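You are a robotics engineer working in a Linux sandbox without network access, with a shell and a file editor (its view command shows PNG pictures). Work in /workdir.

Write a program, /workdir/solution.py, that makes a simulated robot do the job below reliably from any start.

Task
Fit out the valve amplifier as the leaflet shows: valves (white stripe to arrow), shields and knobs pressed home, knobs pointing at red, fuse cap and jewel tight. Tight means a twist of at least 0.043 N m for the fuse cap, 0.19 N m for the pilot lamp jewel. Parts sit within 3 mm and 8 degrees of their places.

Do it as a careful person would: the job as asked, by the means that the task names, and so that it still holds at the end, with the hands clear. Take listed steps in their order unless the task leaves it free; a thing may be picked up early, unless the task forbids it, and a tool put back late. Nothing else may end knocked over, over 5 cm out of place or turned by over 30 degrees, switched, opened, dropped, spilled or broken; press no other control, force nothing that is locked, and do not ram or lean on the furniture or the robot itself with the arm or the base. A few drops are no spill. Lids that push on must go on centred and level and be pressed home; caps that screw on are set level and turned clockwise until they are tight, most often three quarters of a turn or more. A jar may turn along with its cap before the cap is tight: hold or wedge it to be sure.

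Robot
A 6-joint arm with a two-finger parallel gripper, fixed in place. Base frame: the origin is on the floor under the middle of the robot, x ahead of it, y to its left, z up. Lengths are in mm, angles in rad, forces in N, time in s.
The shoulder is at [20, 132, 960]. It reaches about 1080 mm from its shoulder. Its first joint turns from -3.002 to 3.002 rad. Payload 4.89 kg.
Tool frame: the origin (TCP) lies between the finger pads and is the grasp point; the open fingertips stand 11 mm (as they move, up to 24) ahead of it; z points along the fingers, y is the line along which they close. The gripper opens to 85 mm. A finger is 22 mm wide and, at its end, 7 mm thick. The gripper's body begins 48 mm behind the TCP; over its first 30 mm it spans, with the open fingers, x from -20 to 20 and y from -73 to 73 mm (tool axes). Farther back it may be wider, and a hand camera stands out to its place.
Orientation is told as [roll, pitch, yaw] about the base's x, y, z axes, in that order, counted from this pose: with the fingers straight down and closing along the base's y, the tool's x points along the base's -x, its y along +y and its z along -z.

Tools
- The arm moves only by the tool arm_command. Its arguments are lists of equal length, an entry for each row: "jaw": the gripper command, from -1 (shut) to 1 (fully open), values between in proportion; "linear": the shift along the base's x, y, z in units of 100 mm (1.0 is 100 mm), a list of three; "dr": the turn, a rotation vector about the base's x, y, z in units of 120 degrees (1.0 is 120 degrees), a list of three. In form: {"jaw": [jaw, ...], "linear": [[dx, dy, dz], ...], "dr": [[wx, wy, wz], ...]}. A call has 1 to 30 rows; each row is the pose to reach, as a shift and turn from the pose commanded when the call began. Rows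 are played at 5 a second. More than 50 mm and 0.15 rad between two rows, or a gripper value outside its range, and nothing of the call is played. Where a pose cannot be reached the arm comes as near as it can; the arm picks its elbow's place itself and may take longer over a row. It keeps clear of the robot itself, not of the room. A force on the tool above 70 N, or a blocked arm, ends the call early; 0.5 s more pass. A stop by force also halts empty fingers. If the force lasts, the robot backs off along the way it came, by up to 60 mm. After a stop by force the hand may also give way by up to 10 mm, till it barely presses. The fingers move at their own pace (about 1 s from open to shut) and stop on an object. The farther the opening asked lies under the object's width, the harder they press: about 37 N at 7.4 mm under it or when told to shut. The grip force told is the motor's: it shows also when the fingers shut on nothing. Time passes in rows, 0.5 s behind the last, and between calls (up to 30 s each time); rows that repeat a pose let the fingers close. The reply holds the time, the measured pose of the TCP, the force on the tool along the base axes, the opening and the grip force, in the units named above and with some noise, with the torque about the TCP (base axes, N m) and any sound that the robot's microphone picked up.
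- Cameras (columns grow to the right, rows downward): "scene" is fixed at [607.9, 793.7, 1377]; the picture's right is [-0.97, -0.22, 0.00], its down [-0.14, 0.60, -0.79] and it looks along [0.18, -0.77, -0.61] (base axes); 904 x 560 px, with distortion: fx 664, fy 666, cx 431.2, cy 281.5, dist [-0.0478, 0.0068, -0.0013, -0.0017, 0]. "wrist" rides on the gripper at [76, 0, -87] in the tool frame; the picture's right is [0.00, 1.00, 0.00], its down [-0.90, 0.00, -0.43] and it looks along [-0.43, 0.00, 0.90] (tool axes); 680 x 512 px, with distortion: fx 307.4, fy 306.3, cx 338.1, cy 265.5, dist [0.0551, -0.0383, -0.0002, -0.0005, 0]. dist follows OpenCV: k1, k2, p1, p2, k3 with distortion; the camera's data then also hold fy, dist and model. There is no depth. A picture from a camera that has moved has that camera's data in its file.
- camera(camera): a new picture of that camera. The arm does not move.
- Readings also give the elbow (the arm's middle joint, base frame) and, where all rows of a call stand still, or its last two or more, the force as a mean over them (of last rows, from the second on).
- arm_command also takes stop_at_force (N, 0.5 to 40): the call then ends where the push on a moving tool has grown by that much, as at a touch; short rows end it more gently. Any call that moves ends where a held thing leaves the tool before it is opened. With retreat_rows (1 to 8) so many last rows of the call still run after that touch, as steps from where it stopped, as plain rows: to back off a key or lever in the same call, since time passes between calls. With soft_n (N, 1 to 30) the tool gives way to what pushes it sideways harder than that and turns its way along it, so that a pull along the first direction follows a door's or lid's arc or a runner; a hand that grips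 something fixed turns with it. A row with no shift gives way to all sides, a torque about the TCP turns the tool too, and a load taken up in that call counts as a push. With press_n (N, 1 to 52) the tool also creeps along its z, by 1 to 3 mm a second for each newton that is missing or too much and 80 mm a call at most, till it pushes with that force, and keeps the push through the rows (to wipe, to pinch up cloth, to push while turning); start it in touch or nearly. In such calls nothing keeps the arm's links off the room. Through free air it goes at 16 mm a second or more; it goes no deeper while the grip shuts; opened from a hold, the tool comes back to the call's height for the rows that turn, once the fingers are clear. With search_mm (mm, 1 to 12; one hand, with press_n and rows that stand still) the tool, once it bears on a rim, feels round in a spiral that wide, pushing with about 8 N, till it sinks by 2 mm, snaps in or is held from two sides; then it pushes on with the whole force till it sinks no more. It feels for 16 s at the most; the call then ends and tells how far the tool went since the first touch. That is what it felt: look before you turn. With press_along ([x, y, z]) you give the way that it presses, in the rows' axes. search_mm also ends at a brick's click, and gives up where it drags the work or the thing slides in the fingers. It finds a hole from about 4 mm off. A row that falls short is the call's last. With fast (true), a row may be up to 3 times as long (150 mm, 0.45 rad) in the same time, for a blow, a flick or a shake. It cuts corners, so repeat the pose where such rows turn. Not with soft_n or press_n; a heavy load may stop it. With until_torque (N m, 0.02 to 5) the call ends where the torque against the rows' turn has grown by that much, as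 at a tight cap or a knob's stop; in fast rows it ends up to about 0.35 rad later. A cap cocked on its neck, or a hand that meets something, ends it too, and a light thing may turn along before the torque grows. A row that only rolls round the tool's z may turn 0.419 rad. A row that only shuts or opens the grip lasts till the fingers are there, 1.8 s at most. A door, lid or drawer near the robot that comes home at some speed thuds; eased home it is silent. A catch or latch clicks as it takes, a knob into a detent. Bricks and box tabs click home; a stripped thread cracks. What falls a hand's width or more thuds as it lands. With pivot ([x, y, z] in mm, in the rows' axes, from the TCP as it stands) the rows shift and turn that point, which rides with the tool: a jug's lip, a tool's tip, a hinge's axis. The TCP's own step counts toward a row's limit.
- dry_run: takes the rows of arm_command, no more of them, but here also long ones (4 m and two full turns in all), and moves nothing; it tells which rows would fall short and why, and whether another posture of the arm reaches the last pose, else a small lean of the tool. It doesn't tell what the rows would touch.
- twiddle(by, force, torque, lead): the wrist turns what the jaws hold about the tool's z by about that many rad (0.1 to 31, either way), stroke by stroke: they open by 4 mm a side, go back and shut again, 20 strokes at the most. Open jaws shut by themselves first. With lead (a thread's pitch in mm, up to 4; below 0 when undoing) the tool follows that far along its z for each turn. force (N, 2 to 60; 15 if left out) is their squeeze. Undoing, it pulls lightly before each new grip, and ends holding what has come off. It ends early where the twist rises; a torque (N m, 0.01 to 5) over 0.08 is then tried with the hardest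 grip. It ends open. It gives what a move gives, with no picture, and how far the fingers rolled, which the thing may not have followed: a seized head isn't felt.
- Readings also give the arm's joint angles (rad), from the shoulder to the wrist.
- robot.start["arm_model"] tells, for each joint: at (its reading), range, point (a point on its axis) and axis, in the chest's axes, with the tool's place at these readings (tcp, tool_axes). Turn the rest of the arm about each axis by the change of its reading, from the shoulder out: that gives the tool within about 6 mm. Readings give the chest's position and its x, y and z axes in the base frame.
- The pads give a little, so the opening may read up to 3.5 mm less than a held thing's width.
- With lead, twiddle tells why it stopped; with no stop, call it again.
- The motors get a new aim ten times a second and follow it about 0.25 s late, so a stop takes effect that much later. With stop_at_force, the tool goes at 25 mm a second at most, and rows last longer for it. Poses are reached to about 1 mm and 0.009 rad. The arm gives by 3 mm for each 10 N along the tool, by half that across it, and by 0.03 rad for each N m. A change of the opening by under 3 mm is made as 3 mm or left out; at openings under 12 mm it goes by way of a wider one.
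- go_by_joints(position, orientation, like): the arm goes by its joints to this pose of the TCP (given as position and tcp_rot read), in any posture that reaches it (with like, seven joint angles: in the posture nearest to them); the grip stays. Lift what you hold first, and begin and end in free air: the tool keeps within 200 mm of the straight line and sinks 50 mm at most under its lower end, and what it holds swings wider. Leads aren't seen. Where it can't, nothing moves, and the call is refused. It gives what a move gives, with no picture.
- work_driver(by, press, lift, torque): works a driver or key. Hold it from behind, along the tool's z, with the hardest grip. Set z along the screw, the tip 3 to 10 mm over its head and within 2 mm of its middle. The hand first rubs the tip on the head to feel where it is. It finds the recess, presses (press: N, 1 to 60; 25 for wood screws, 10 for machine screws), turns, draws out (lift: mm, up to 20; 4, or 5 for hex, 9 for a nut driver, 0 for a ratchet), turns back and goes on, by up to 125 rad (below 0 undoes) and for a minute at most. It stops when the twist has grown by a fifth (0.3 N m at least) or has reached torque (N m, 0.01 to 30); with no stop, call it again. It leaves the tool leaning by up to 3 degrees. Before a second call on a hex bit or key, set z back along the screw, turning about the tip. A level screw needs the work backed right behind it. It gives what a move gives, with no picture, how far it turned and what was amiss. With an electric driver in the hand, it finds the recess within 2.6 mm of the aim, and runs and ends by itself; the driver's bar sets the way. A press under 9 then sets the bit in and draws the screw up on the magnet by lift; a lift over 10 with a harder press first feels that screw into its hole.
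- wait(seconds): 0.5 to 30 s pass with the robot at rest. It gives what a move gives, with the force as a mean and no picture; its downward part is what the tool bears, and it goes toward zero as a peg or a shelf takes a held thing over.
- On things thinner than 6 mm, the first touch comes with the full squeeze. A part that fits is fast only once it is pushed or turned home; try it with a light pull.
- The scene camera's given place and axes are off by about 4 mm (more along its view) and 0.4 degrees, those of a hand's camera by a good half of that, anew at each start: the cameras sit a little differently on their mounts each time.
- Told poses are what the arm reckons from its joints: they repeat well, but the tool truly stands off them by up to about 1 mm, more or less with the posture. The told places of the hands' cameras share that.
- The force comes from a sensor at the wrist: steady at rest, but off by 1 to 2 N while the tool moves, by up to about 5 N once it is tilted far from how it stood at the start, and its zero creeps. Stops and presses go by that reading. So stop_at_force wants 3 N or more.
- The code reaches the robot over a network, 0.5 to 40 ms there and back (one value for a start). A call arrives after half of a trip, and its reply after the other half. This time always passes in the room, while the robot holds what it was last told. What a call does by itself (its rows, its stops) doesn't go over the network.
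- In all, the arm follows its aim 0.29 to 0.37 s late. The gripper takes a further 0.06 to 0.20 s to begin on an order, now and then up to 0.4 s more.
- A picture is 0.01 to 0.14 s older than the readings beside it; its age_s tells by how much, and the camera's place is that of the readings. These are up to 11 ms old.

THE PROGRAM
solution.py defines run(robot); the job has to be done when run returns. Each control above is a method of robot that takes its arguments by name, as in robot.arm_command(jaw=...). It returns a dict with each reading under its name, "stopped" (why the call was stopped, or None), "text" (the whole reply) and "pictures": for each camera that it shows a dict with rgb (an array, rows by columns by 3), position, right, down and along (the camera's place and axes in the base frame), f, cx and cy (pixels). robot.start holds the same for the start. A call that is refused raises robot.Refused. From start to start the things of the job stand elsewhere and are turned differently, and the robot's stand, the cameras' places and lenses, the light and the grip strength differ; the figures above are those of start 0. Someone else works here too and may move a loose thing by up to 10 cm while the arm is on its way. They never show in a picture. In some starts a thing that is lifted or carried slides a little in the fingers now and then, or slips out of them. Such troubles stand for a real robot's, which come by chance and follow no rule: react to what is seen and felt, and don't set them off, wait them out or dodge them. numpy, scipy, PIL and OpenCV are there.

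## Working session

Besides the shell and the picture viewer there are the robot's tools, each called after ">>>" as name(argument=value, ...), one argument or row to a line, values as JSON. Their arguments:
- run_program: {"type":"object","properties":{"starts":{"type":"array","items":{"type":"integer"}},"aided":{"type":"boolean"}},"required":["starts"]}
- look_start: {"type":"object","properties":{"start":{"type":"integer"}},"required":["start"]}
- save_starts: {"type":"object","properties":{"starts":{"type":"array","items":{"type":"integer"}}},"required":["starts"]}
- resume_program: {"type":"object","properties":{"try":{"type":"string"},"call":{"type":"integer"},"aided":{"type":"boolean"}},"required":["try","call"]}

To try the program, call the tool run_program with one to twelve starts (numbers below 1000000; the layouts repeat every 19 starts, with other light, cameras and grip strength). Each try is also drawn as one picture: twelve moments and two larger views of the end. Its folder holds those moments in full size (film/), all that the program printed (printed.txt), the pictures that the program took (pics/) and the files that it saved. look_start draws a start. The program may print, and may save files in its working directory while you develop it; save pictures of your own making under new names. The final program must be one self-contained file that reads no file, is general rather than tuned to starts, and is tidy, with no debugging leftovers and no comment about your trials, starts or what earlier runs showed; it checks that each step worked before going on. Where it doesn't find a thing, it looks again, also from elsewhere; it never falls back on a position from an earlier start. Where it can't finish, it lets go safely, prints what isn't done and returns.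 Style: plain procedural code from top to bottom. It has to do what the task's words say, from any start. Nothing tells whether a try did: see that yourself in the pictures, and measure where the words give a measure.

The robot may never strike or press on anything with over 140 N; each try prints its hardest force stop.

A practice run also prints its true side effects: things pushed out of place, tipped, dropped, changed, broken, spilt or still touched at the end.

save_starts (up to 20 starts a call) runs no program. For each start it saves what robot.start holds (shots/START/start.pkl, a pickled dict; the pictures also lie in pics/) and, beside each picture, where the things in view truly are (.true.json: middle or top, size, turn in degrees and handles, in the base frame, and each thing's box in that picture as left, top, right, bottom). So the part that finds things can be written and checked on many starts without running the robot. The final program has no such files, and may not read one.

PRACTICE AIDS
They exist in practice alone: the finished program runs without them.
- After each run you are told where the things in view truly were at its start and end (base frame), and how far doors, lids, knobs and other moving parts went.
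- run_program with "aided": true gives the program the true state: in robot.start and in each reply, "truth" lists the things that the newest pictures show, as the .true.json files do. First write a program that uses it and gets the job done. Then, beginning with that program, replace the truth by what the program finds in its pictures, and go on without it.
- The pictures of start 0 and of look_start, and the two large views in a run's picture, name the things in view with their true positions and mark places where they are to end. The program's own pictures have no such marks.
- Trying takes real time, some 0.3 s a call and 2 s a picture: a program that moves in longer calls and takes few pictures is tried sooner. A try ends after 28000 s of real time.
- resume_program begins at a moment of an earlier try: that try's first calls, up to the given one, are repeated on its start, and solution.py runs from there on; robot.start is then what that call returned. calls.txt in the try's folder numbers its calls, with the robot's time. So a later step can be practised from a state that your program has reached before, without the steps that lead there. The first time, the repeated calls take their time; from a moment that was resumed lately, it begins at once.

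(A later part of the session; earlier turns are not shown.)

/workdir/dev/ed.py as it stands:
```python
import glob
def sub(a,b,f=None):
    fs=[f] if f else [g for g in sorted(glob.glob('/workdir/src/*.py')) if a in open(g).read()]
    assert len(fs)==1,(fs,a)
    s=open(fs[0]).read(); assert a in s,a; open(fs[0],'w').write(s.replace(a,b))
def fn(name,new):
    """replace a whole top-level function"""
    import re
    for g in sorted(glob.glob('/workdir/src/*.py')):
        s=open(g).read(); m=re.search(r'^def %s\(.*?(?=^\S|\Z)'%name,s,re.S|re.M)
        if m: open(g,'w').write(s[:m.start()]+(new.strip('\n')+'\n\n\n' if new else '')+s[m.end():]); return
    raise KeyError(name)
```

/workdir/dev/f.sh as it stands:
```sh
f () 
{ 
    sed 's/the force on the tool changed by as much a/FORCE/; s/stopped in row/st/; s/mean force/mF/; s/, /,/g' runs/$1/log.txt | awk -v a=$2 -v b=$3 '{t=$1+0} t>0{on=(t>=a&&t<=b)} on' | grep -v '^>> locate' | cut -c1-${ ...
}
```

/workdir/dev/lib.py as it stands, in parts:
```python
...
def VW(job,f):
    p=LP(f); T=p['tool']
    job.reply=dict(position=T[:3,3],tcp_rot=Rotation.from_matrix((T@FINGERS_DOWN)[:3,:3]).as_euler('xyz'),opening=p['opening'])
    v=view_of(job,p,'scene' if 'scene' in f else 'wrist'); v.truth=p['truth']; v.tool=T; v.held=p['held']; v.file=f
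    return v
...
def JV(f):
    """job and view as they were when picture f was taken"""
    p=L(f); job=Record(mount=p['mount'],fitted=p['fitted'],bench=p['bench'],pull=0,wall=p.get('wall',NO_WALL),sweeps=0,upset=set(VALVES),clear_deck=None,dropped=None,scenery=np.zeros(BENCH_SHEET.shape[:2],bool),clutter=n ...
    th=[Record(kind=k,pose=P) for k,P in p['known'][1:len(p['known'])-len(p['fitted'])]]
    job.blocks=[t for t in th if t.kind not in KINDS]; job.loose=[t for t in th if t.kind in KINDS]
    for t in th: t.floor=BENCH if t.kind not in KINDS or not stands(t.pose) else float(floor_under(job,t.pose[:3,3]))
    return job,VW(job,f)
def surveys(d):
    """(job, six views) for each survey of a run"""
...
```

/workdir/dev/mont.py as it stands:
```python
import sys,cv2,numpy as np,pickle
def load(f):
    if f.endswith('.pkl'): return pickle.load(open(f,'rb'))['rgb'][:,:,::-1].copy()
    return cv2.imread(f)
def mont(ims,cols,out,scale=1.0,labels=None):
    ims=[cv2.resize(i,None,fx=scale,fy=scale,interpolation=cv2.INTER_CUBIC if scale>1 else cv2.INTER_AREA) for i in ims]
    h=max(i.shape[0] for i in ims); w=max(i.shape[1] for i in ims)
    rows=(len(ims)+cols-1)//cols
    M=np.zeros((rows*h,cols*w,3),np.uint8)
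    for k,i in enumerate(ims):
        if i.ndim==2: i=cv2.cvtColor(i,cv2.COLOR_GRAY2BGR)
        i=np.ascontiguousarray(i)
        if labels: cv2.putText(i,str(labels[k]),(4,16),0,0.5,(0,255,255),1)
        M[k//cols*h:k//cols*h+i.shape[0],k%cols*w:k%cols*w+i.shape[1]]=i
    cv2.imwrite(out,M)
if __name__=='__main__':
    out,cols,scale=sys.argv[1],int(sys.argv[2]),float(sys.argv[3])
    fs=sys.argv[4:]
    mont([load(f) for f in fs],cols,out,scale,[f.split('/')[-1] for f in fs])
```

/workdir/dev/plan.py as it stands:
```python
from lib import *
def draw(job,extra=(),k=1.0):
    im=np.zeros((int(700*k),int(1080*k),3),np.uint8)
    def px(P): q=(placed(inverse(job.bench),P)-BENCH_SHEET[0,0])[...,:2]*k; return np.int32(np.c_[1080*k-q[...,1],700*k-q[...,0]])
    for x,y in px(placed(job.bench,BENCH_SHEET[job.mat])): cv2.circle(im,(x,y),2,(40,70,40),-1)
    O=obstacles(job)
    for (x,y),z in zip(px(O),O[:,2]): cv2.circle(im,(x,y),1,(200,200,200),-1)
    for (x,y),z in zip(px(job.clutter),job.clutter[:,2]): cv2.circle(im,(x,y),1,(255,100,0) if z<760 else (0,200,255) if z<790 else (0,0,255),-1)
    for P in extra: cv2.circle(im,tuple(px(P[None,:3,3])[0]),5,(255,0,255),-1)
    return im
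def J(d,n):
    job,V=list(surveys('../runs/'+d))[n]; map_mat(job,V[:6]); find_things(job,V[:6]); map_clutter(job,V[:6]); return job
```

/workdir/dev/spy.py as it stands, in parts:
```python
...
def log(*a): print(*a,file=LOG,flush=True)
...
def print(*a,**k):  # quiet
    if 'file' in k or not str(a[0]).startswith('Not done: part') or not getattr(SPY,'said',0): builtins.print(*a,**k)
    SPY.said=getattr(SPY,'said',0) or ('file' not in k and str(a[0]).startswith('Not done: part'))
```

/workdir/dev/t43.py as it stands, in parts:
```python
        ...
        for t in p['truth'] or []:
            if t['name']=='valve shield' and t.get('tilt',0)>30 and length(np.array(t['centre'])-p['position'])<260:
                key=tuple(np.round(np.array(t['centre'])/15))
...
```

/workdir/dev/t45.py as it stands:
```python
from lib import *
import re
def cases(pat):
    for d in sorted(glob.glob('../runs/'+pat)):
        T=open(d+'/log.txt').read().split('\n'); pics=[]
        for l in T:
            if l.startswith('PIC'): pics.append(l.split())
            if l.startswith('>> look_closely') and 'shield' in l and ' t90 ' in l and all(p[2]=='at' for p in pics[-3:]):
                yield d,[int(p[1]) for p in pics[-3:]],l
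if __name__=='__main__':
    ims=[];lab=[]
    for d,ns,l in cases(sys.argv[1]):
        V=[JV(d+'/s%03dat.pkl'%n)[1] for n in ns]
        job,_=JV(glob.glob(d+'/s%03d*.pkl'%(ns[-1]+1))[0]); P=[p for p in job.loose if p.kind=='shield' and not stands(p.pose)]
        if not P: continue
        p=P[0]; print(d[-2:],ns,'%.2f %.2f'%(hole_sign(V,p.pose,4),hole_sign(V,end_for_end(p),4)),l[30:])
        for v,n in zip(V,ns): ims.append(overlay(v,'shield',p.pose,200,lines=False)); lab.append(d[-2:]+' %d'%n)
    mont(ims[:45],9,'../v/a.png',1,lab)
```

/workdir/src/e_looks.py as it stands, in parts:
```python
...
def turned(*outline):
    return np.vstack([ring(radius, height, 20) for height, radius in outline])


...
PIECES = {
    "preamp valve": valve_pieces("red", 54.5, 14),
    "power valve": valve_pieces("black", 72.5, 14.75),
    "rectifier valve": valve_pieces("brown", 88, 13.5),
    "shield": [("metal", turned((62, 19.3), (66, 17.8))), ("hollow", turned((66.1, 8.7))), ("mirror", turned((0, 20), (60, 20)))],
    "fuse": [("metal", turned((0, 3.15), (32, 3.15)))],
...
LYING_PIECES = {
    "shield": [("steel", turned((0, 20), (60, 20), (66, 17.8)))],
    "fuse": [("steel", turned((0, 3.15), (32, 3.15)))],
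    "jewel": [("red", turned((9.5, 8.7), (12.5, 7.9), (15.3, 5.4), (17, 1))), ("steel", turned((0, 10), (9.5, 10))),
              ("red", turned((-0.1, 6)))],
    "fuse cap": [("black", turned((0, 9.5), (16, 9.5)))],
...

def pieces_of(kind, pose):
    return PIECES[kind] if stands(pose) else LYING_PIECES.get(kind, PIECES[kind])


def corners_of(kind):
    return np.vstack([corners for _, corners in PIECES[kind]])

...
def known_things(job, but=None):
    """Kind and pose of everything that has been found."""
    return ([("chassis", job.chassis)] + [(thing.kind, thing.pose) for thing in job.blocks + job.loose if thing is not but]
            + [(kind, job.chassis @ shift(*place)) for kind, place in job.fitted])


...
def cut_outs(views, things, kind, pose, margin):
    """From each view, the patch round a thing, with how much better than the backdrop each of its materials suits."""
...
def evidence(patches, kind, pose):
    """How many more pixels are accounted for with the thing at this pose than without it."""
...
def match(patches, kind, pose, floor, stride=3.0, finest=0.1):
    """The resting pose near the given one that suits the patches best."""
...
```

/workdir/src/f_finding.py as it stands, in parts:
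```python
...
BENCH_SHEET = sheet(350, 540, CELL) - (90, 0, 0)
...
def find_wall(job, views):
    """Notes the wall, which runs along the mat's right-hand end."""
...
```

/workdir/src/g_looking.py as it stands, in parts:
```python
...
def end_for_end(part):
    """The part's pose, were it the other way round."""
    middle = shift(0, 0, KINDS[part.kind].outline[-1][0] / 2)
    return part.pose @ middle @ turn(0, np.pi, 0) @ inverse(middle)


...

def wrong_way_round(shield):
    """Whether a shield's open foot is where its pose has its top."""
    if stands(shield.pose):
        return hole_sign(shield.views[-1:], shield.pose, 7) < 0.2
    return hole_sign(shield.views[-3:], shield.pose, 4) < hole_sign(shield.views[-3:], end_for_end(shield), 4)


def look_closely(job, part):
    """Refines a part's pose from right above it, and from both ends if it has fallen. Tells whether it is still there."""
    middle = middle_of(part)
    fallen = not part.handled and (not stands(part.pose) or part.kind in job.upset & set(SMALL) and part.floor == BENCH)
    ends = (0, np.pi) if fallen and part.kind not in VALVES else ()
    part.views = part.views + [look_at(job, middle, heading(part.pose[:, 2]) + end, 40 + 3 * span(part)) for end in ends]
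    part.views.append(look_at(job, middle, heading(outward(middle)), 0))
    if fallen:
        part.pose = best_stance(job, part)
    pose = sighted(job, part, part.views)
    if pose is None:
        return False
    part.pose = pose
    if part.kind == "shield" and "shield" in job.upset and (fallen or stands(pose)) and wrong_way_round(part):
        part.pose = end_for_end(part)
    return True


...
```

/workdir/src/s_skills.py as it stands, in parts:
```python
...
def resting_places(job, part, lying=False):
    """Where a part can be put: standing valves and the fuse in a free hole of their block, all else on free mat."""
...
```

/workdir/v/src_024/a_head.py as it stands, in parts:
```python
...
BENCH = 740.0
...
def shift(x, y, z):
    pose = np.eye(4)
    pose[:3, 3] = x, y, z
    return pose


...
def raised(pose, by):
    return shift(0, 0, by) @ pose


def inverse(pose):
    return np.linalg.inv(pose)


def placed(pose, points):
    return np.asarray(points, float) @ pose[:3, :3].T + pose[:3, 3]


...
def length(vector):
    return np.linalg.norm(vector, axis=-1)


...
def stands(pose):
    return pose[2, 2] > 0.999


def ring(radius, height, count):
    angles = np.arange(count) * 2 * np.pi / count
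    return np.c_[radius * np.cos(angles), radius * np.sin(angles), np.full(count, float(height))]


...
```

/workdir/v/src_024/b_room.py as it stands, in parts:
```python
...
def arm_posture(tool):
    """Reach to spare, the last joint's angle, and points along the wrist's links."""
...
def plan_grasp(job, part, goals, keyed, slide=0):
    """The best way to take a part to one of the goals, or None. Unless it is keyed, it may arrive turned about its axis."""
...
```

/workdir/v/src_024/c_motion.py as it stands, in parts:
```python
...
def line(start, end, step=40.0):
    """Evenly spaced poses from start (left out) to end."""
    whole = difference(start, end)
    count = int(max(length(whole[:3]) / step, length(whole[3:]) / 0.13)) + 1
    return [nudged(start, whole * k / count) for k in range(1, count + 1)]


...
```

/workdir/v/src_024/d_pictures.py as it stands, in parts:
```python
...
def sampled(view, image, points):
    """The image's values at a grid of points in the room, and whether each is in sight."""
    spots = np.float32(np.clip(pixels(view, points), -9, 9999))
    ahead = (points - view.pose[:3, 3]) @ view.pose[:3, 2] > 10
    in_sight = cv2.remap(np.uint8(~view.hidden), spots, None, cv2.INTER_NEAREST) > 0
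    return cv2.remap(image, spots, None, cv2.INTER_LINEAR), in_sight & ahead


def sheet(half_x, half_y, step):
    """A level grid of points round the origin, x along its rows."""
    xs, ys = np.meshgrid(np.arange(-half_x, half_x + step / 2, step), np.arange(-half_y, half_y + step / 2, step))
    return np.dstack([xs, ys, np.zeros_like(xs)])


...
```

View /workdir/v/a.png

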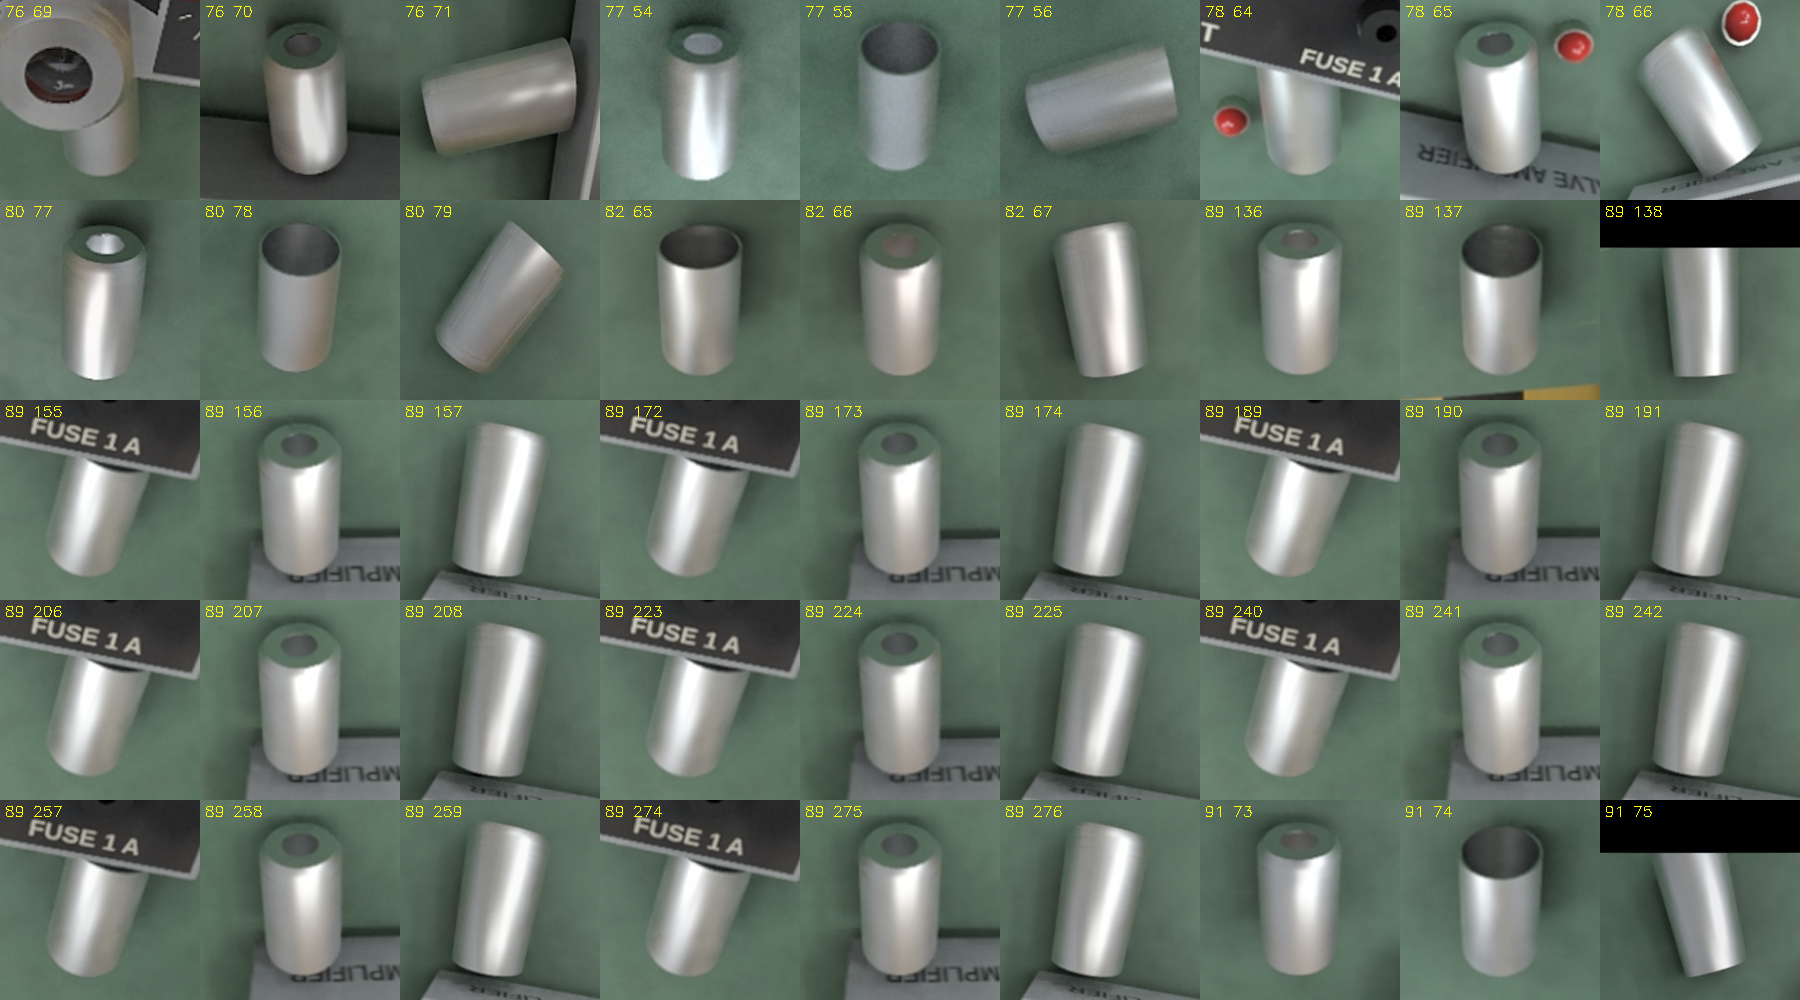

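```bash
cd /workdir/dev && export OMP_NUM_THREADS=1 && cat > e11.py <<'E'
from ed import *
sub('''    "shield": [("steel", turned((0, 20), (60, 20), (66, 17.8)))],''','''    "shield": [("steel", turned((0, 20), (60, 20), (66, 17.8))), ("mat", turned((66.1, 17.8))), ("steel", turned((66.2, 8.7)))],''')
fn('hole_sign','')
fn('wrong_way_round','''
def upside_down(shield):
    """Whether the last view of a standing shield shows its dark inside where its bright top should be."""
    view, rings = shield.views[-1], [ring(radius, 66, 24) for radius in (7, 14.5)]
    (inner, outer), _ = sampled(view, view.rgb[..., 1], placed(shield.pose, rings))
    return np.median(outer - inner) < 0
''')
sub('''    if part.kind == "shield" and "shield" in job.upset and (fallen or stands(pose)) and wrong_way_round(part):''','''    if part.kind in job.upset & {"shield"} and stands(pose) and upside_down(part):''')
fn('pieces_of','''
def pieces_of(kind, pose):
    if kind == "shield" and pose[2, 2] < -0.999:
        return [("steel", turned((0, 19.3))), ("hollow", turned((-0.1, 5))), ("mirror", turned((1, 20), (66, 20)))]
    return PIECES[kind] if stands(pose) else LYING_PIECES.get(kind, PIECES[kind])
''')
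E
python e11.py; cat > t46.py <<'E'
from t45 import *
for d,ns,l in cases(sys.argv[1]):
    V=[JV(d+'/s%03dat.pkl'%n)[1] for n in ns]
    job,_=JV(glob.glob(d+'/s%03d*.pkl'%(ns[-1]+1))[0]); P=[p for p in job.loose if p.kind=='shield' and not stands(p.pose)]
    if not P: continue
    p=P[0]; pa=cut_outs(V,known_things(job,p),'shield',p.pose,30)
    print(d[-2:],ns,[round(evidence(pa,'shield',match(pa,'shield',Q,BENCH))) for Q in (p.pose,end_for_end(p))])
# standing
import collections
R=collections.defaultdict(list)
for d in sorted(glob.glob('../runs/02[0235]*')):
    T=open(d+'/log.txt').read().split('\n')
    for l in T:
        if l.startswith('PIC'): n=int(l.split()[1])
        if l.startswith('>> look_closely') and '(True' in l and 'shield' in l and (' t0 ' in l or ' t180 ' in l):
            job,v=JV(d+'/s%03dat.pkl'%n); xyz=np.array(l.split('[')[1].split(']')[0].split(),float)
            t=min((t for t in v.truth if t['name']=='valve shield'),key=lambda t:length(xyz[:2]-t['centre'][:2]),default=dict(tilt=-1))
            (a,b),_=sampled(v,v.rgb[...,1],placed(shift(*xyz[:2],BENCH),[ring(r,66,24) for r in (7,14.5)]))
            R[t['tilt']].append(round(float(np.median(np.log((b+10)/(a+10)))),1))
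for k in R: print(k,sorted(R[k]))
E
python t46.py '025*'; cd ..; . dev/f.sh; f 025_start89 405 425; f 025_start89 1090 1200 | grep -v "^PIC\|look_from" | head -70
```

```text
76 [69, 70, 71] [12093, 11462]
77 [54, 55, 56] [14141, 15113]
78 [64, 65, 66] [13453, 12985]
80 [77, 78, 79] [13609, 14615]
82 [65, 66, 67] [12912, 11911]
89 [136, 137, 138] [13866, 12985]
89 [155, 156, 157] [12377, 11803]
89 [172, 173, 174] [12364, 11887]
89 [189, 190, 191] [12383, 11826]
89 [206, 207, 208] [12303, 11747]
89 [223, 224, 225] [12248, 11749]
89 [240, 241, 242] [12411, 11850]
89 [257, 258, 259] [12217, 11648]
89 [274, 275, 276] [12299, 11725]
91 [73, 74, 75] [14865, 14037]
91 [92, 93, 94] [13987, 15092]
91 [136, 137, 138] [5887, 5866]
92 [65, 66, 67] [16976, 17843]
92 [70, 71, 72] [16465, 17374]
92 [82, 83, 84] [16453, 17371]
92 [94, 95, 96] [16445, 15345]
92 [107, 108, 109] [11082, 12044]
92 [112, 113, 114] [18412, 17442]
92 [124, 125, 126] [14243, 15393]
0 [2.0, 2.1, 2.2, 2.2, 2.3, 2.3, 2.4, 2.4, 2.4, 2.4, 2.4, 2.4, 2.4, 2.4, 2.4, 2.4, 2.4, 2.4, 2.5, 2.5, 2.5, 2.5, 2.5, 2.5, 2.5, 2.5, 2.5, 2.5, 2.5, 2.5, 2.5, 2.5, 2.5, 2.5, 2.5, 2.5, 2.5, 2.6, 2.6, 2.6, 2.6, 2.6, 2.6, 2.6, 2.6, 2.6, 2.6, 2.6, 2.6, 2.6, 2.6, 2.7, 2.7, 2.7, 2.7, 2.7, 2.7, 2.8, 2.8, 2.8, 2.8, 2.8, 2.8, 2.8, 2.8, 2.9, 2.9, 2.9, 2.9, 2.9, 3.0, 3.0, 3.0, 3.1]
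180 [-0.7, -0.6, -0.6, -0.6, -0.6, -0.6, -0.6, -0.6, -0.6, -0.6, -0.6, -0.6, -0.5, -0.5, -0.5, -0.5, -0.5, -0.5, -0.5, -0.5, -0.5, -0.5, -0.5, -0.5, -0.5, -0.4, -0.4, -0.4, -0.4, -0.4, -0.3, -0.3, -0.3]
-1 [-0.6, -0.6, -0.5, -0.5, -0.5, -0.5, -0.4, -0.4, -0.3]
412.0 travel<look_at 17  [781.2,-194.5,844.8] e [0.3,-0.1,-0.5] 0.003 F [0.6,1.0,0.9] Tz -0.01 op 75.3 
PIC 52 at
>> look_closely 0.6s (True,'preamp valve [ 732.8 -177.1  756.6] t93 err [-0.5 -0.6 -0.6 -0.   3.2]')
421.8 travel<take 37  [684.9,-173.5,831.9] e [0.3,0.0,19.9] 0.003 F [0.2,6.4,-2.9] Tz -0.7 op 42.5 the forearm leant on something,up to 22 N | st 16: the arm was blocked; the 
NOTE 421.8 travel<take the forearm leant on something,up to 22 N | st 16: the arm was blocked; the commanded pose is now the measu
>> relocate 0.2s (True,3,True)
NOTE aside?
>> set_aside 0.2s None
1090.8 travel<look_at 30  [822.7,-136.7,850.4] e [-0.2,0.6,0.4] 0.003 F [0.7,1.2,-1.1] Tz -0.04 op 75.3 
>> look_closely 0.7s (True,'shield [ 763.  -125.6  760. ] t90 err [-0.4 -0.4 -0.   0.   0. ]')
1095.1 travel<take 13  [705.0,-118.6,819.5] e [-0.9,0.2,-0.1] 0.004 F [1.1,5.9,-3.7] Tz -0.64 op 53.9 
>> still_there 0.1s (True,)
1096.2 move<take 2  [704.9,-118.6,814.5] e [-1.0,0.2,-0.1] 0.004 F [1.0,5.8,-2.7] Tz -0.62 op 53.9 
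1098.8 take<relocate 6 {'stop_at_force': 8} [705.5,-118.2,771.2] e [-0.4,0.6,-0.4] 0.004 F [0.4,5.7,-4.2] Tz -0.6 op 53.9 
1100.5 set_fingers<take 1  [705.4,-118.2,771.3] e [-0.5,0.6,-0.3] 0.004 F [0.4,5.8,-3.8] Tz -0.61 op 39.7 
1102.0 move<take 4  [705.1,-117.9,792.9] e [-0.8,0.9,-0.7] 0.004 F [0.6,5.9,-4.1] Tz -0.64 op 39.7 
1106.9 travel<carry 21  [720.8,60.1,873.6] e [-0.0,-0.6,0.1] 0.003 F [0.5,-1.7,0.7] Tz -0.2 op 39.7 
1107.9 move<feel_into 2  [720.8,60.1,871.5] e [-0.0,-0.6,-0.0] 0.003 F [0.4,-1.7,1.1] Tz -0.19 op 39.7 
1112.7 feel_into<put_down 21 {'stop_at_force': 5} [721.1,60.3,796.8] e [0.3,-0.4,0.3] 0.003 F [-0.3,-1.2,1.3] Tz -0.14 op 39.7 
1113.9 set_fingers<let_go 1  [721.2,60.3,796.9] e [0.4,-0.4,0.4] 0.003 F [-0.1,-1.1,1.4] Tz -0.12 op 48.7 
1115.3 let_go<put_down 4  [721.1,60.4,843.5] e [0.3,-0.3,1.0] 0.003 F [-0.4,-1.2,0.9] Tz -0.14 op 48.7 
>> relocate 0.4s (True,3,True)
NOTE aside
>> set_aside 0.4s None
1119.5 travel<look_at 14  [785.1,69.1,880.2] e [0.1,0.1,-0.6] 0.003 F [0.6,0.7,-0.2] Tz -0.04 op 74.7 
>> look_closely 0.1s (True,'shield [710.1  62.  740. ] t0 err [ 0.7 -1.1  0.   0.  -0. ]')
1122.8 travel<take 9  [709.3,61.8,838.8] e [0.2,-0.3,-1.1] 0.005 F [0.4,2.0,-0.7] Tz -0.08 op 53.6 
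>> still_there 0.1s (True,)
1123.9 move<take 2  [709.2,61.8,835.5] e [0.1,-0.3,0.6] 0.01 F [0.9,1.7,-1.2] Tz -0.07 op 53.6 
1126.4 take<fit 6 {'stop_at_force': 8} [709.1,61.9,792.9] e [0.0,-0.2,1.0] 0.01 F [0.6,2.3,-0.8] Tz -0.08 op 53.6 
1128.4 set_fingers<take 1  [709.2,61.8,791.9] e [0.1,-0.1,-1.0] 0.003 F [0.7,2.1,-0.5] Tz -0.09 op 39.7 
1129.8 move<take 4  [708.8,61.8,814.2] e [-0.4,0.0,0.3] 0.002 F [0.7,2.1,-2.1] Tz -0.09 op 39.7 
1133.5 travel<carry 14  [885.1,237.2,924.5] e [-0.8,0.5,0.6] 0.006 F [-0.2,0.9,-1.0] Tz -0.06 op 53.6 
1134.3 travel<carry 1  [885.2,236.9,924.7] e [0.1,-0.3,0.2] 0.0 F [-0.4,0.9,-0.8] Tz -0.07 op 53.6 
1135.1 travel<carry 1  [885.4,237.2,948.7] e [0.3,0.0,-0.8] 0.002 F [0.1,0.9,-0.9] Tz -0.04 op 53.6 
1136.7 travel<carry 1  [885.4,237.2,949.0] e [0.3,0.0,-0.5] 0.002 F [-0.2,0.8,-0.7] Tz -0.05 op 0.0 
NOTE DROP shield 1136.7
1138.4 set_fingers<let_go 1  [885.4,237.3,949.0] e [0.3,0.1,-0.5] 0.002 F [0.0,0.8,-0.8] Tz -0.04 op 49.3 
1139.8 let_go<put_down 4  [885.9,236.5,995.0] e [0.6,-0.5,-0.5] 0.002 F [0.6,1.2,-1.8] Tz -0.05 op 49.3 
NOTE FAIL shield 1139
>> fit 0.3s (None,'cost 1.3 tilt 10')
>> watch_deck 0.3s 
>> fallen_on_deck 1.8s (None,None)
NOTE survey
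>> survey 21.5s True [923.9 205.8 795. ] off [ 0.9 -0.2  0. ] mount [-0.4 -0.1 -1.4 -1.3 -0.5  2.4] clutter 411
    valve block [762.8 320.2 760. ] t0 err [ 0.1 -0.4 -1.   0.   0. ] 0.79
    fuse block [693.9 239.5 756. ] t0 err [ 0.  -0.6  1.  -0.   0. ] 0.90
    shield [804.1  64.6 760. ] t90 err [-1.3 -0.2  1.   0.   0. ] 0.72
    power valve [763.3 260.6 760. ] t0 err [-0.4 -0.8  0.5  1.1  0. ] 0.70
    power valve [872.2 531.5 756.1] t91 err [ 0.3 -1.4 -0.5  0.  -0.1] 0.62
    rectifier valve [763.6 319.5 760. ] t0 err [-0.6  0.4 -0.2  1.8  0. ] 0.62
    knob [691.5 441.5 740. ] t0 err [ 0.7 -0.1  0.  -2.6  0. ] 0.93
    knob [670.7 337.4 740. ] t0 err [-0.1 -0.9  0.  -1.4  0. ] 0.93
    knob [767.  543.6 740. ] t0 err [-0.1 -0.4  0.  -1.6  0. ] 0.91
    jewel [771.6  -9.9 740. ] t0 err [ 0.4 -2.2 -0.5 -0.   0. ] 0.83
    fuse cap [706.5 148.6 740. ] t0 err [-0.5 -0.8  0.  -0.   0. ] 0.72
    fuse [693.9 239.5 744. ] t0 err [ 0.  -0.6  0.  -0.   0. ] 0.00
```

```bash
cd /workdir && . dev/f.sh; f 025_start89 1200 1420 150| grep -v "^PIC\|look_from\|^    \|look_at" | head -60; echo; f 025_start89 421 790 150| grep -v "^PIC\|look_from\|^    \|look_at\|>> s\|NOTE s" | head -60
```

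```text
>> look_closely 0.8s (True,'shield [803.5  64.6 760. ] t90 err [-0.7 -0.2  1.   0.   0. ]')
1240.9 travel<take 14  [746.8,71.0,819.9] e [0.5,0.4,0.3] 0.003 F [1.2,6.3,-3.3] Tz -0.65 op 54.2 
NOTE notthere shield [-0.7 -0.2  1.   0.   0. ] 1240.9
>> still_there 0.1s (None,)
>> relocate 0.2s (True,3,True)
NOTE aside?
>> set_aside 0.2s None
>> watch_deck 0.3s 
>> fallen_on_deck 1.8s (None,None)
NOTE survey
NOTE misplaced shield [804.9  64.1 759.7] t81 err [-2.7  0.1 -4.   0.   9.2]
>> survey 17.1s True [923.8 205.8 795. ] off [ 0.8 -0.2  0. ] mount [-0.4 -0.1 -1.4 -1.3 -0.5  2.4] clutter 296
>> look_closely 1.0s (True,'shield [803.6  64.3 760. ] t90 err [-1.  -0.1  1.   0.   0. ]')
1338.3 travel<take 14  [745.6,71.1,819.5] e [-0.9,0.4,-0.1] 0.007 F [0.9,5.7,-3.9] Tz -0.59 op 54.2 
NOTE notthere shield [-1.  -0.1  1.   0.   0. ] 1338.3
>> still_there 0.1s (None,)
>> relocate 0.2s (True,3,True)
NOTE aside?
>> set_aside 0.2s None
>> watch_deck 0.3s 
>> fallen_on_deck 1.4s (None,None)
NOTE survey
>> survey 16.0s True [923.8 205.9 795. ] off [ 0.8 -0.1  0. ] mount [-0.4 -0.1 -1.4 -1.3 -0.5  2.4] clutter 300

421.8 travel<take 37  [684.9,-173.5,831.9] e [0.3,0.0,19.9] 0.003 F [0.2,6.4,-2.9] Tz -0.7 op 42.5 the forearm leant on something,up to 22 N | st 16: 
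NOTE 421.8 travel<take the forearm leant on something,up to 22 N | st 16: the arm was blocked; the commanded pose is now the measu
>> relocate 0.2s (True,3,True)
NOTE aside?
>> look_closely 1.1s (True,'preamp valve [ 732.8 -176.7  756.6] t93 err [-0.5 -0.9 -0.6 -0.   3.2]')
490.8 travel<take 37  [684.6,-173.5,840.9] e [-0.0,-0.3,28.9] 0.007 F [0.4,6.0,-2.8] Tz -0.65 op 42.5 the forearm leant on something,up to 17 N | st 1
NOTE 490.8 travel<take the forearm leant on something,up to 17 N | st 15: the arm was blocked; the commanded pose is now the measu
>> relocate 0.2s (True,3,True)
NOTE aside?
>> look_closely 0.7s (True,'preamp valve [ 732.8 -177.1  756.6] t93 err [-0.5 -0.6 -0.6 -0.   3.2]')
561.5 travel<take 37  [684.6,-172.1,812.6] e [0.0,1.4,0.6] 0.003 F [0.3,5.3,-3.8] Tz -0.58 op 42.5 the forearm leant on something,up to 14 N
562.6 move<take 2  [684.6,-171.6,807.7] e [0.0,1.9,0.7] 0.003 F [0.6,6.4,-3.3] Tz -0.7 op 42.5 the forearm leant on something,up to 27 N
563.8 take<relocate 6 {'stop_at_force': 8} [684.2,-169.4,796.1] e [-0.4,4.1,29.1] 0.009 F [0.3,5.5,-3.8] Tz -0.61 op 42.5 the forearm leant on somethi
565.0 move<take 3  [684.2,-171.8,844.5] e [0.0,-2.2,3.4] 0.007 F [0.9,5.7,-3.2] Tz -0.62 op 42.5 the forearm leant on something,up to 33 N
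>> relocate 0.3s (True,3,True)
NOTE aside?
>> look_closely 1.0s (True,'preamp valve [ 732.8 -176.8  756.6] t93 err [-0.6 -0.9 -0.6 -0.   3.2]')
636.7 travel<take 37  [684.4,-173.1,812.5] e [-0.2,0.1,0.5] 0.006 F [1.0,5.2,-2.8] Tz -0.56 op 41.9 
637.8 move<take 2  [684.4,-172.6,806.9] e [-0.2,0.6,-0.1] 0.006 F [0.8,6.0,-3.0] Tz -0.63 op 41.9 the forearm leant on something,up to 6 N
640.5 take<relocate 6 {'stop_at_force': 8} [685.3,-158.6,779.3] e [0.7,14.6,12.3] 0.006 F [0.8,5.2,-3.1] Tz -0.56 op 41.9 the forearm leant on somethi
641.7 move<take 3  [685.4,-158.4,824.6] e [0.1,-0.1,0.3] 0.0 F [0.3,5.9,-3.8] Tz -0.63 op 41.9 
>> relocate 0.3s (True,3,True)
NOTE aside?
>> look_closely 0.9s (True,'preamp valve [ 734.8 -173.1  756.6] t93 err [-0.6 -0.2 -0.6 -0.   0.2]')
710.3 travel<coax 12  [679.8,-164.7,813.5] e [0.3,0.0,-0.1] 0.002 F [0.1,-1.8,2.3] Tz -0.14 op 0.0 
712.9 move<coax 10 {'stop_at_force': 4} [679.9,-164.5,773.8] e [0.4,0.2,0.2] 0.002 F [0.0,-1.1,1.6] Tz -0.08 op 0.0 
714.5 move<coax 5 {'stop_at_force': 10} [693.9,-166.5,773.8] e [-0.5,0.4,0.2] 0.002 F [-1.2,-1.2,1.6] Tz -0.13 op 0.0 
716.3 move<coax 6  [691.6,-166.3,813.5] e [0.2,0.2,-0.1] 0.002 F [-0.6,-0.8,1.2] Tz -0.08 op 0.0 
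NOTE coax True [14.8 -2.2]
>> coax 0.0s None
NOTE aside?
>> look_closely 0.7s (True,'preamp valve [ 754.1 -172.8  756.6] t93 err [ 0.  -0.8 -0.6 -0.   0.2]')
785.6 travel<take 37  [706.1,-167.1,812.0] e [-0.1,-0.1,0.0] 0.004 F [0.2,5.8,-2.8] Tz -0.61 op 41.9 
786.7 move<take 2  [706.2,-167.2,807.1] e [0.0,-0.2,0.1] 0.004 F [0.8,5.8,-3.0] Tz -0.63 op 41.9 
789.1 take<relocate 6 {'stop_at_force': 8} [706.0,-167.0,767.3] e [-0.2,0.0,0.3] 0.004 F [0.1,5.5,-3.2] Tz -0.59 op 41.9 
```

```bash
cd /workdir/dev && export OMP_NUM_THREADS=1 && cat > t47.py <<'E'
from plan import *
job,v=JV('../runs/025_start89/s052at.pkl'); job0=J('025_start89',0); job.mat=job0.mat; job.clutter=job0.clutter
print(job.wall[:3,3],job.wall[:3,1])
p=[p for p in job.loose if p.kind=='preamp valve'][0]
pl=plan_grasp(job,p,resting_places(job,p),False); T=p.pose@pl.grasp; print(pl.cost,T)
T[:3,3]=684.9,-173.5,831.9
print(arm_posture(T).links, placed(inverse(job.wall),arm_posture(T).links))
cv2.imwrite('../v/a.png',draw(job))
E
python t47.py
```

```text
[ 868.03 -386.86  740.  ] [-0.  1.  0.]
0.36557223015083323 [[   0.67   -0.09    0.74  685.37]
 [  -0.06   -1.     -0.07 -172.62]
 [   0.74    0.     -0.67  766.98]
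 [   0.      0.      0.      1.  ]]
[[ 506.3  -157.38  994.4 ]
 [ 447.51 -114.87  925.57]
 [ 408.25 -169.16  925.57]
 [ 368.99 -223.45  925.57]] [[-361.27  230.21  254.4 ]
 [-419.97  272.84  185.57]
 [-459.34  218.63  185.57]
 [-498.71  164.42  185.57]]
```

View /workdir/runs/025_start89/film.png

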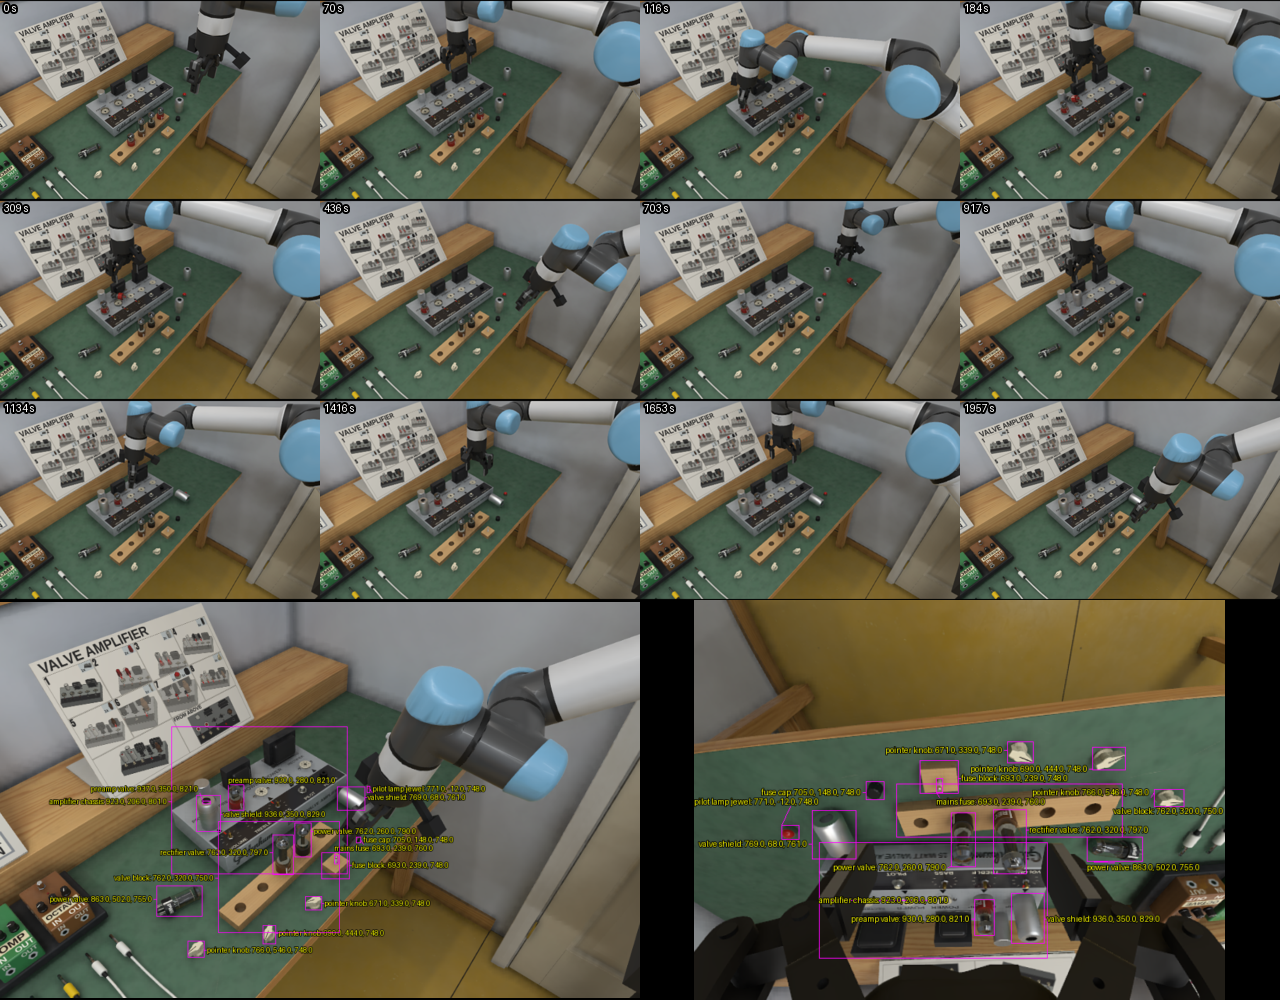

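```bash
cd /workdir/dev && export OMP_NUM_THREADS=1 && cat > t48.py <<'E'
from lib import *
ims=[];lab=[]
for s in range(19):
    ims.append(cv2.imread(f'../shots/{s}/pics/000_scene.png')); lab.append(str(s))
f=sorted(glob.glob('../runs/025_start89/pics/*scene.png'))[0]; ims.append(cv2.imread(f)); lab.append('89')
mont(ims,4,'../v/a.png',.5,lab)
E
python t48.py
```

```text
(no output)
```

View /workdir/v/a.png

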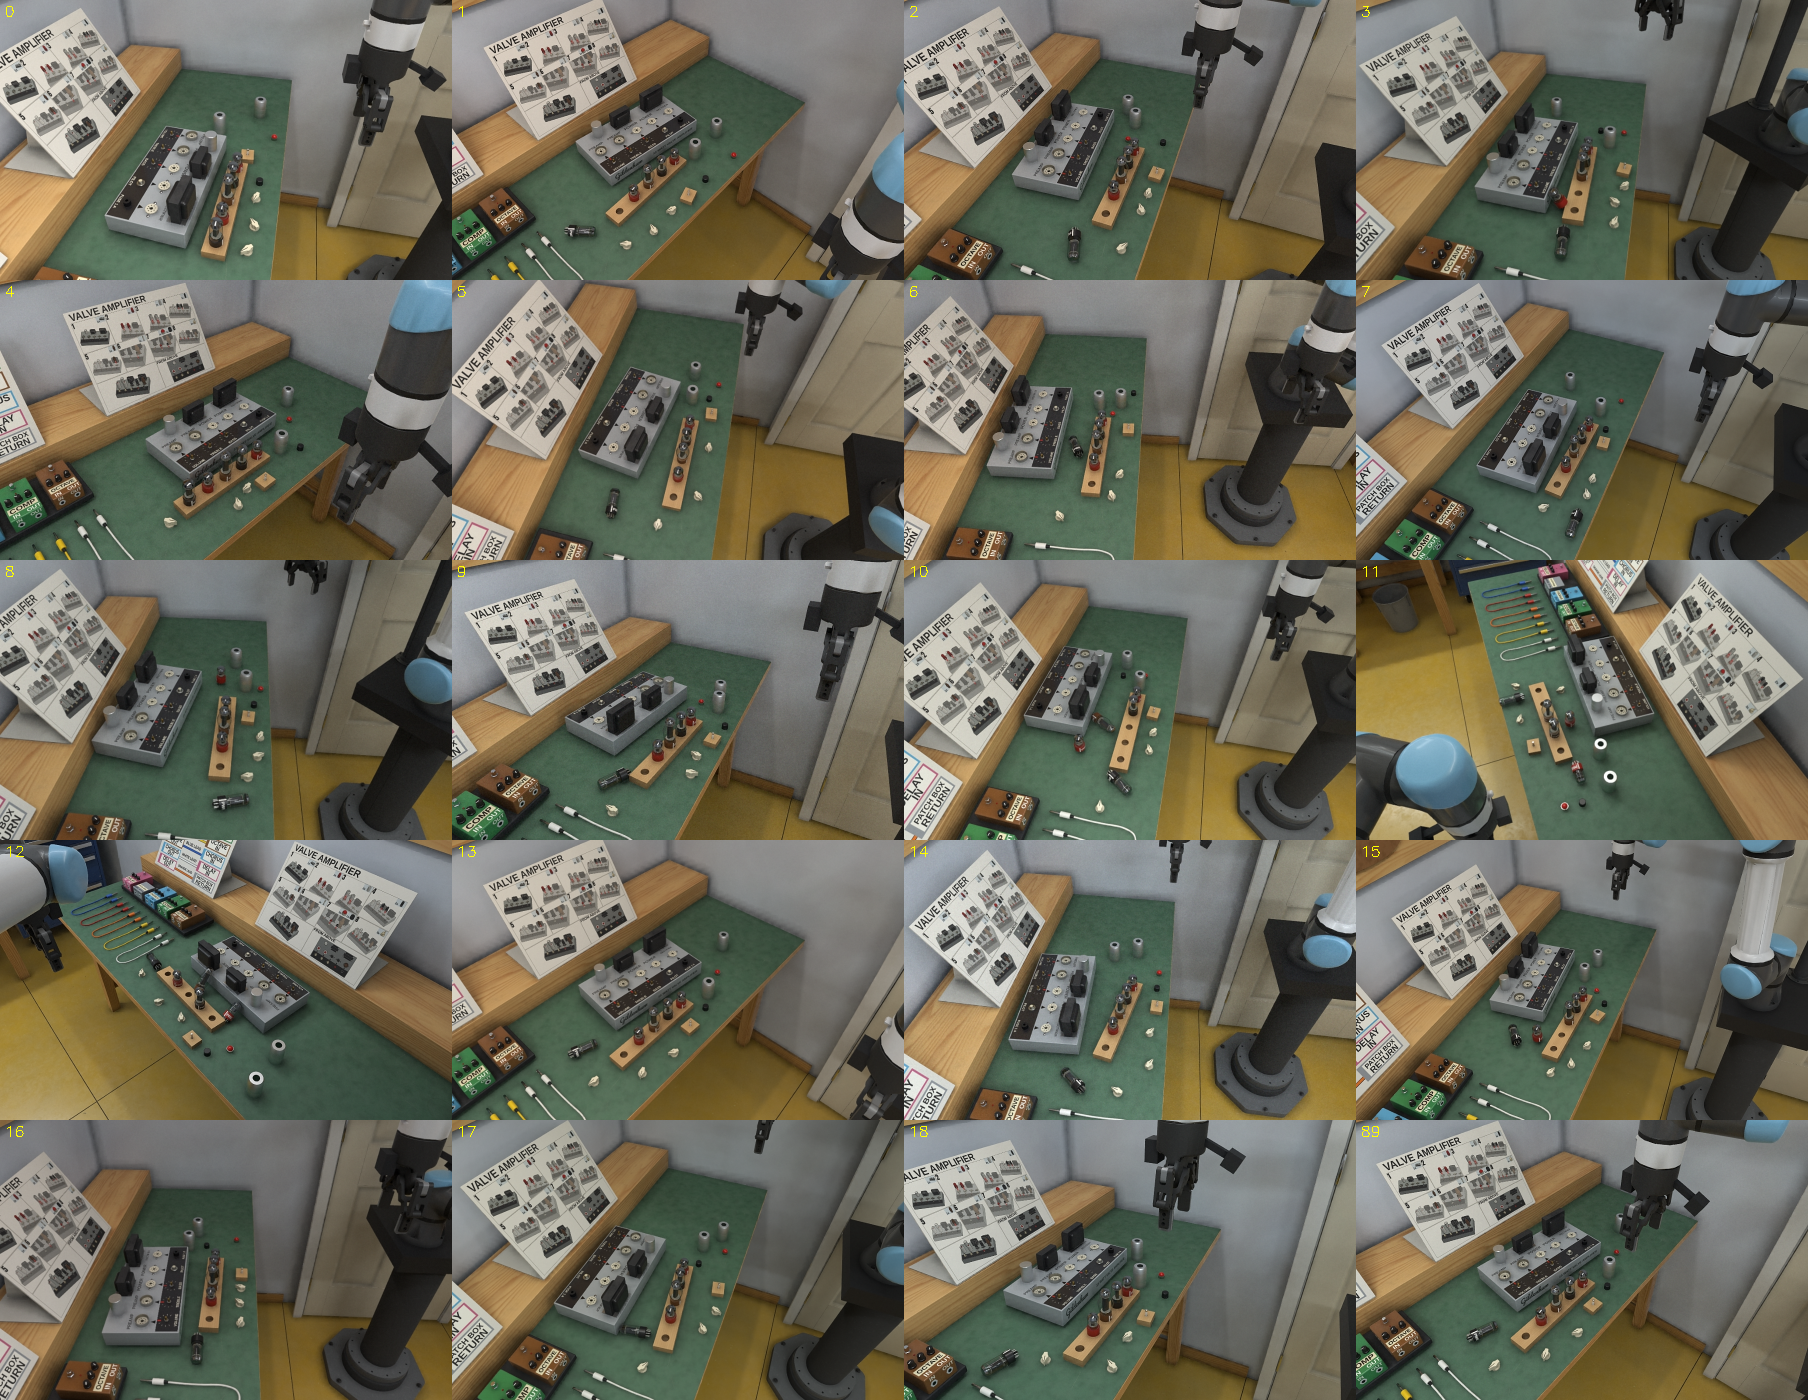

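```bash
cd /workdir/dev && export OMP_NUM_THREADS=1 && cat > t49.py <<'E'
from plan import *
ims=[]
for d in ('020_start33','025_start82','025_start92'):
    job,V=list(surveys('../runs/'+d))[0]; find_wall(job,V[:6]); v=VW(job,f'../runs/{d}/s000scene.pkl')
    g=placed(raised(job.wall,-BENCH),sheet(500,300,2)+(-600,0,0)); im,_=sampled(v,v.rgb,g); im=np.uint8(255*(im[...,::-1]/255)**.7).copy()
    for x in range(0,501,50): cv2.line(im,(x,0),(x,300),(255,0,0),1); cv2.putText(im,str(2*x-1100),(x+2,290),0,.35,(0,0,0))
    for y in range(0,301,50): cv2.line(im,(0,y),(500,y),(255,0,0),1); cv2.putText(im,str(2*y-300),(2,y+12),0,.35,(0,0,0))
    ims.append(im); print(placed(inverse(job.wall),[(0,0,0)]), placed(inverse(job.wall),placed(job.bench,BENCH_SHEET[J(d,0).mat])).min(0))
mont(ims,3,'../v/a.png',1.2)
E
python t49.py
```

```text
[[-769.17  387.86 -740.  ]] [-233.81  119.38    0.  ]
[[-816.79  390.14 -740.  ]] [-233.33   81.86    0.  ]
[[-868.31  439.68 -740.  ]] [-233.67  172.05    0.  ]
```

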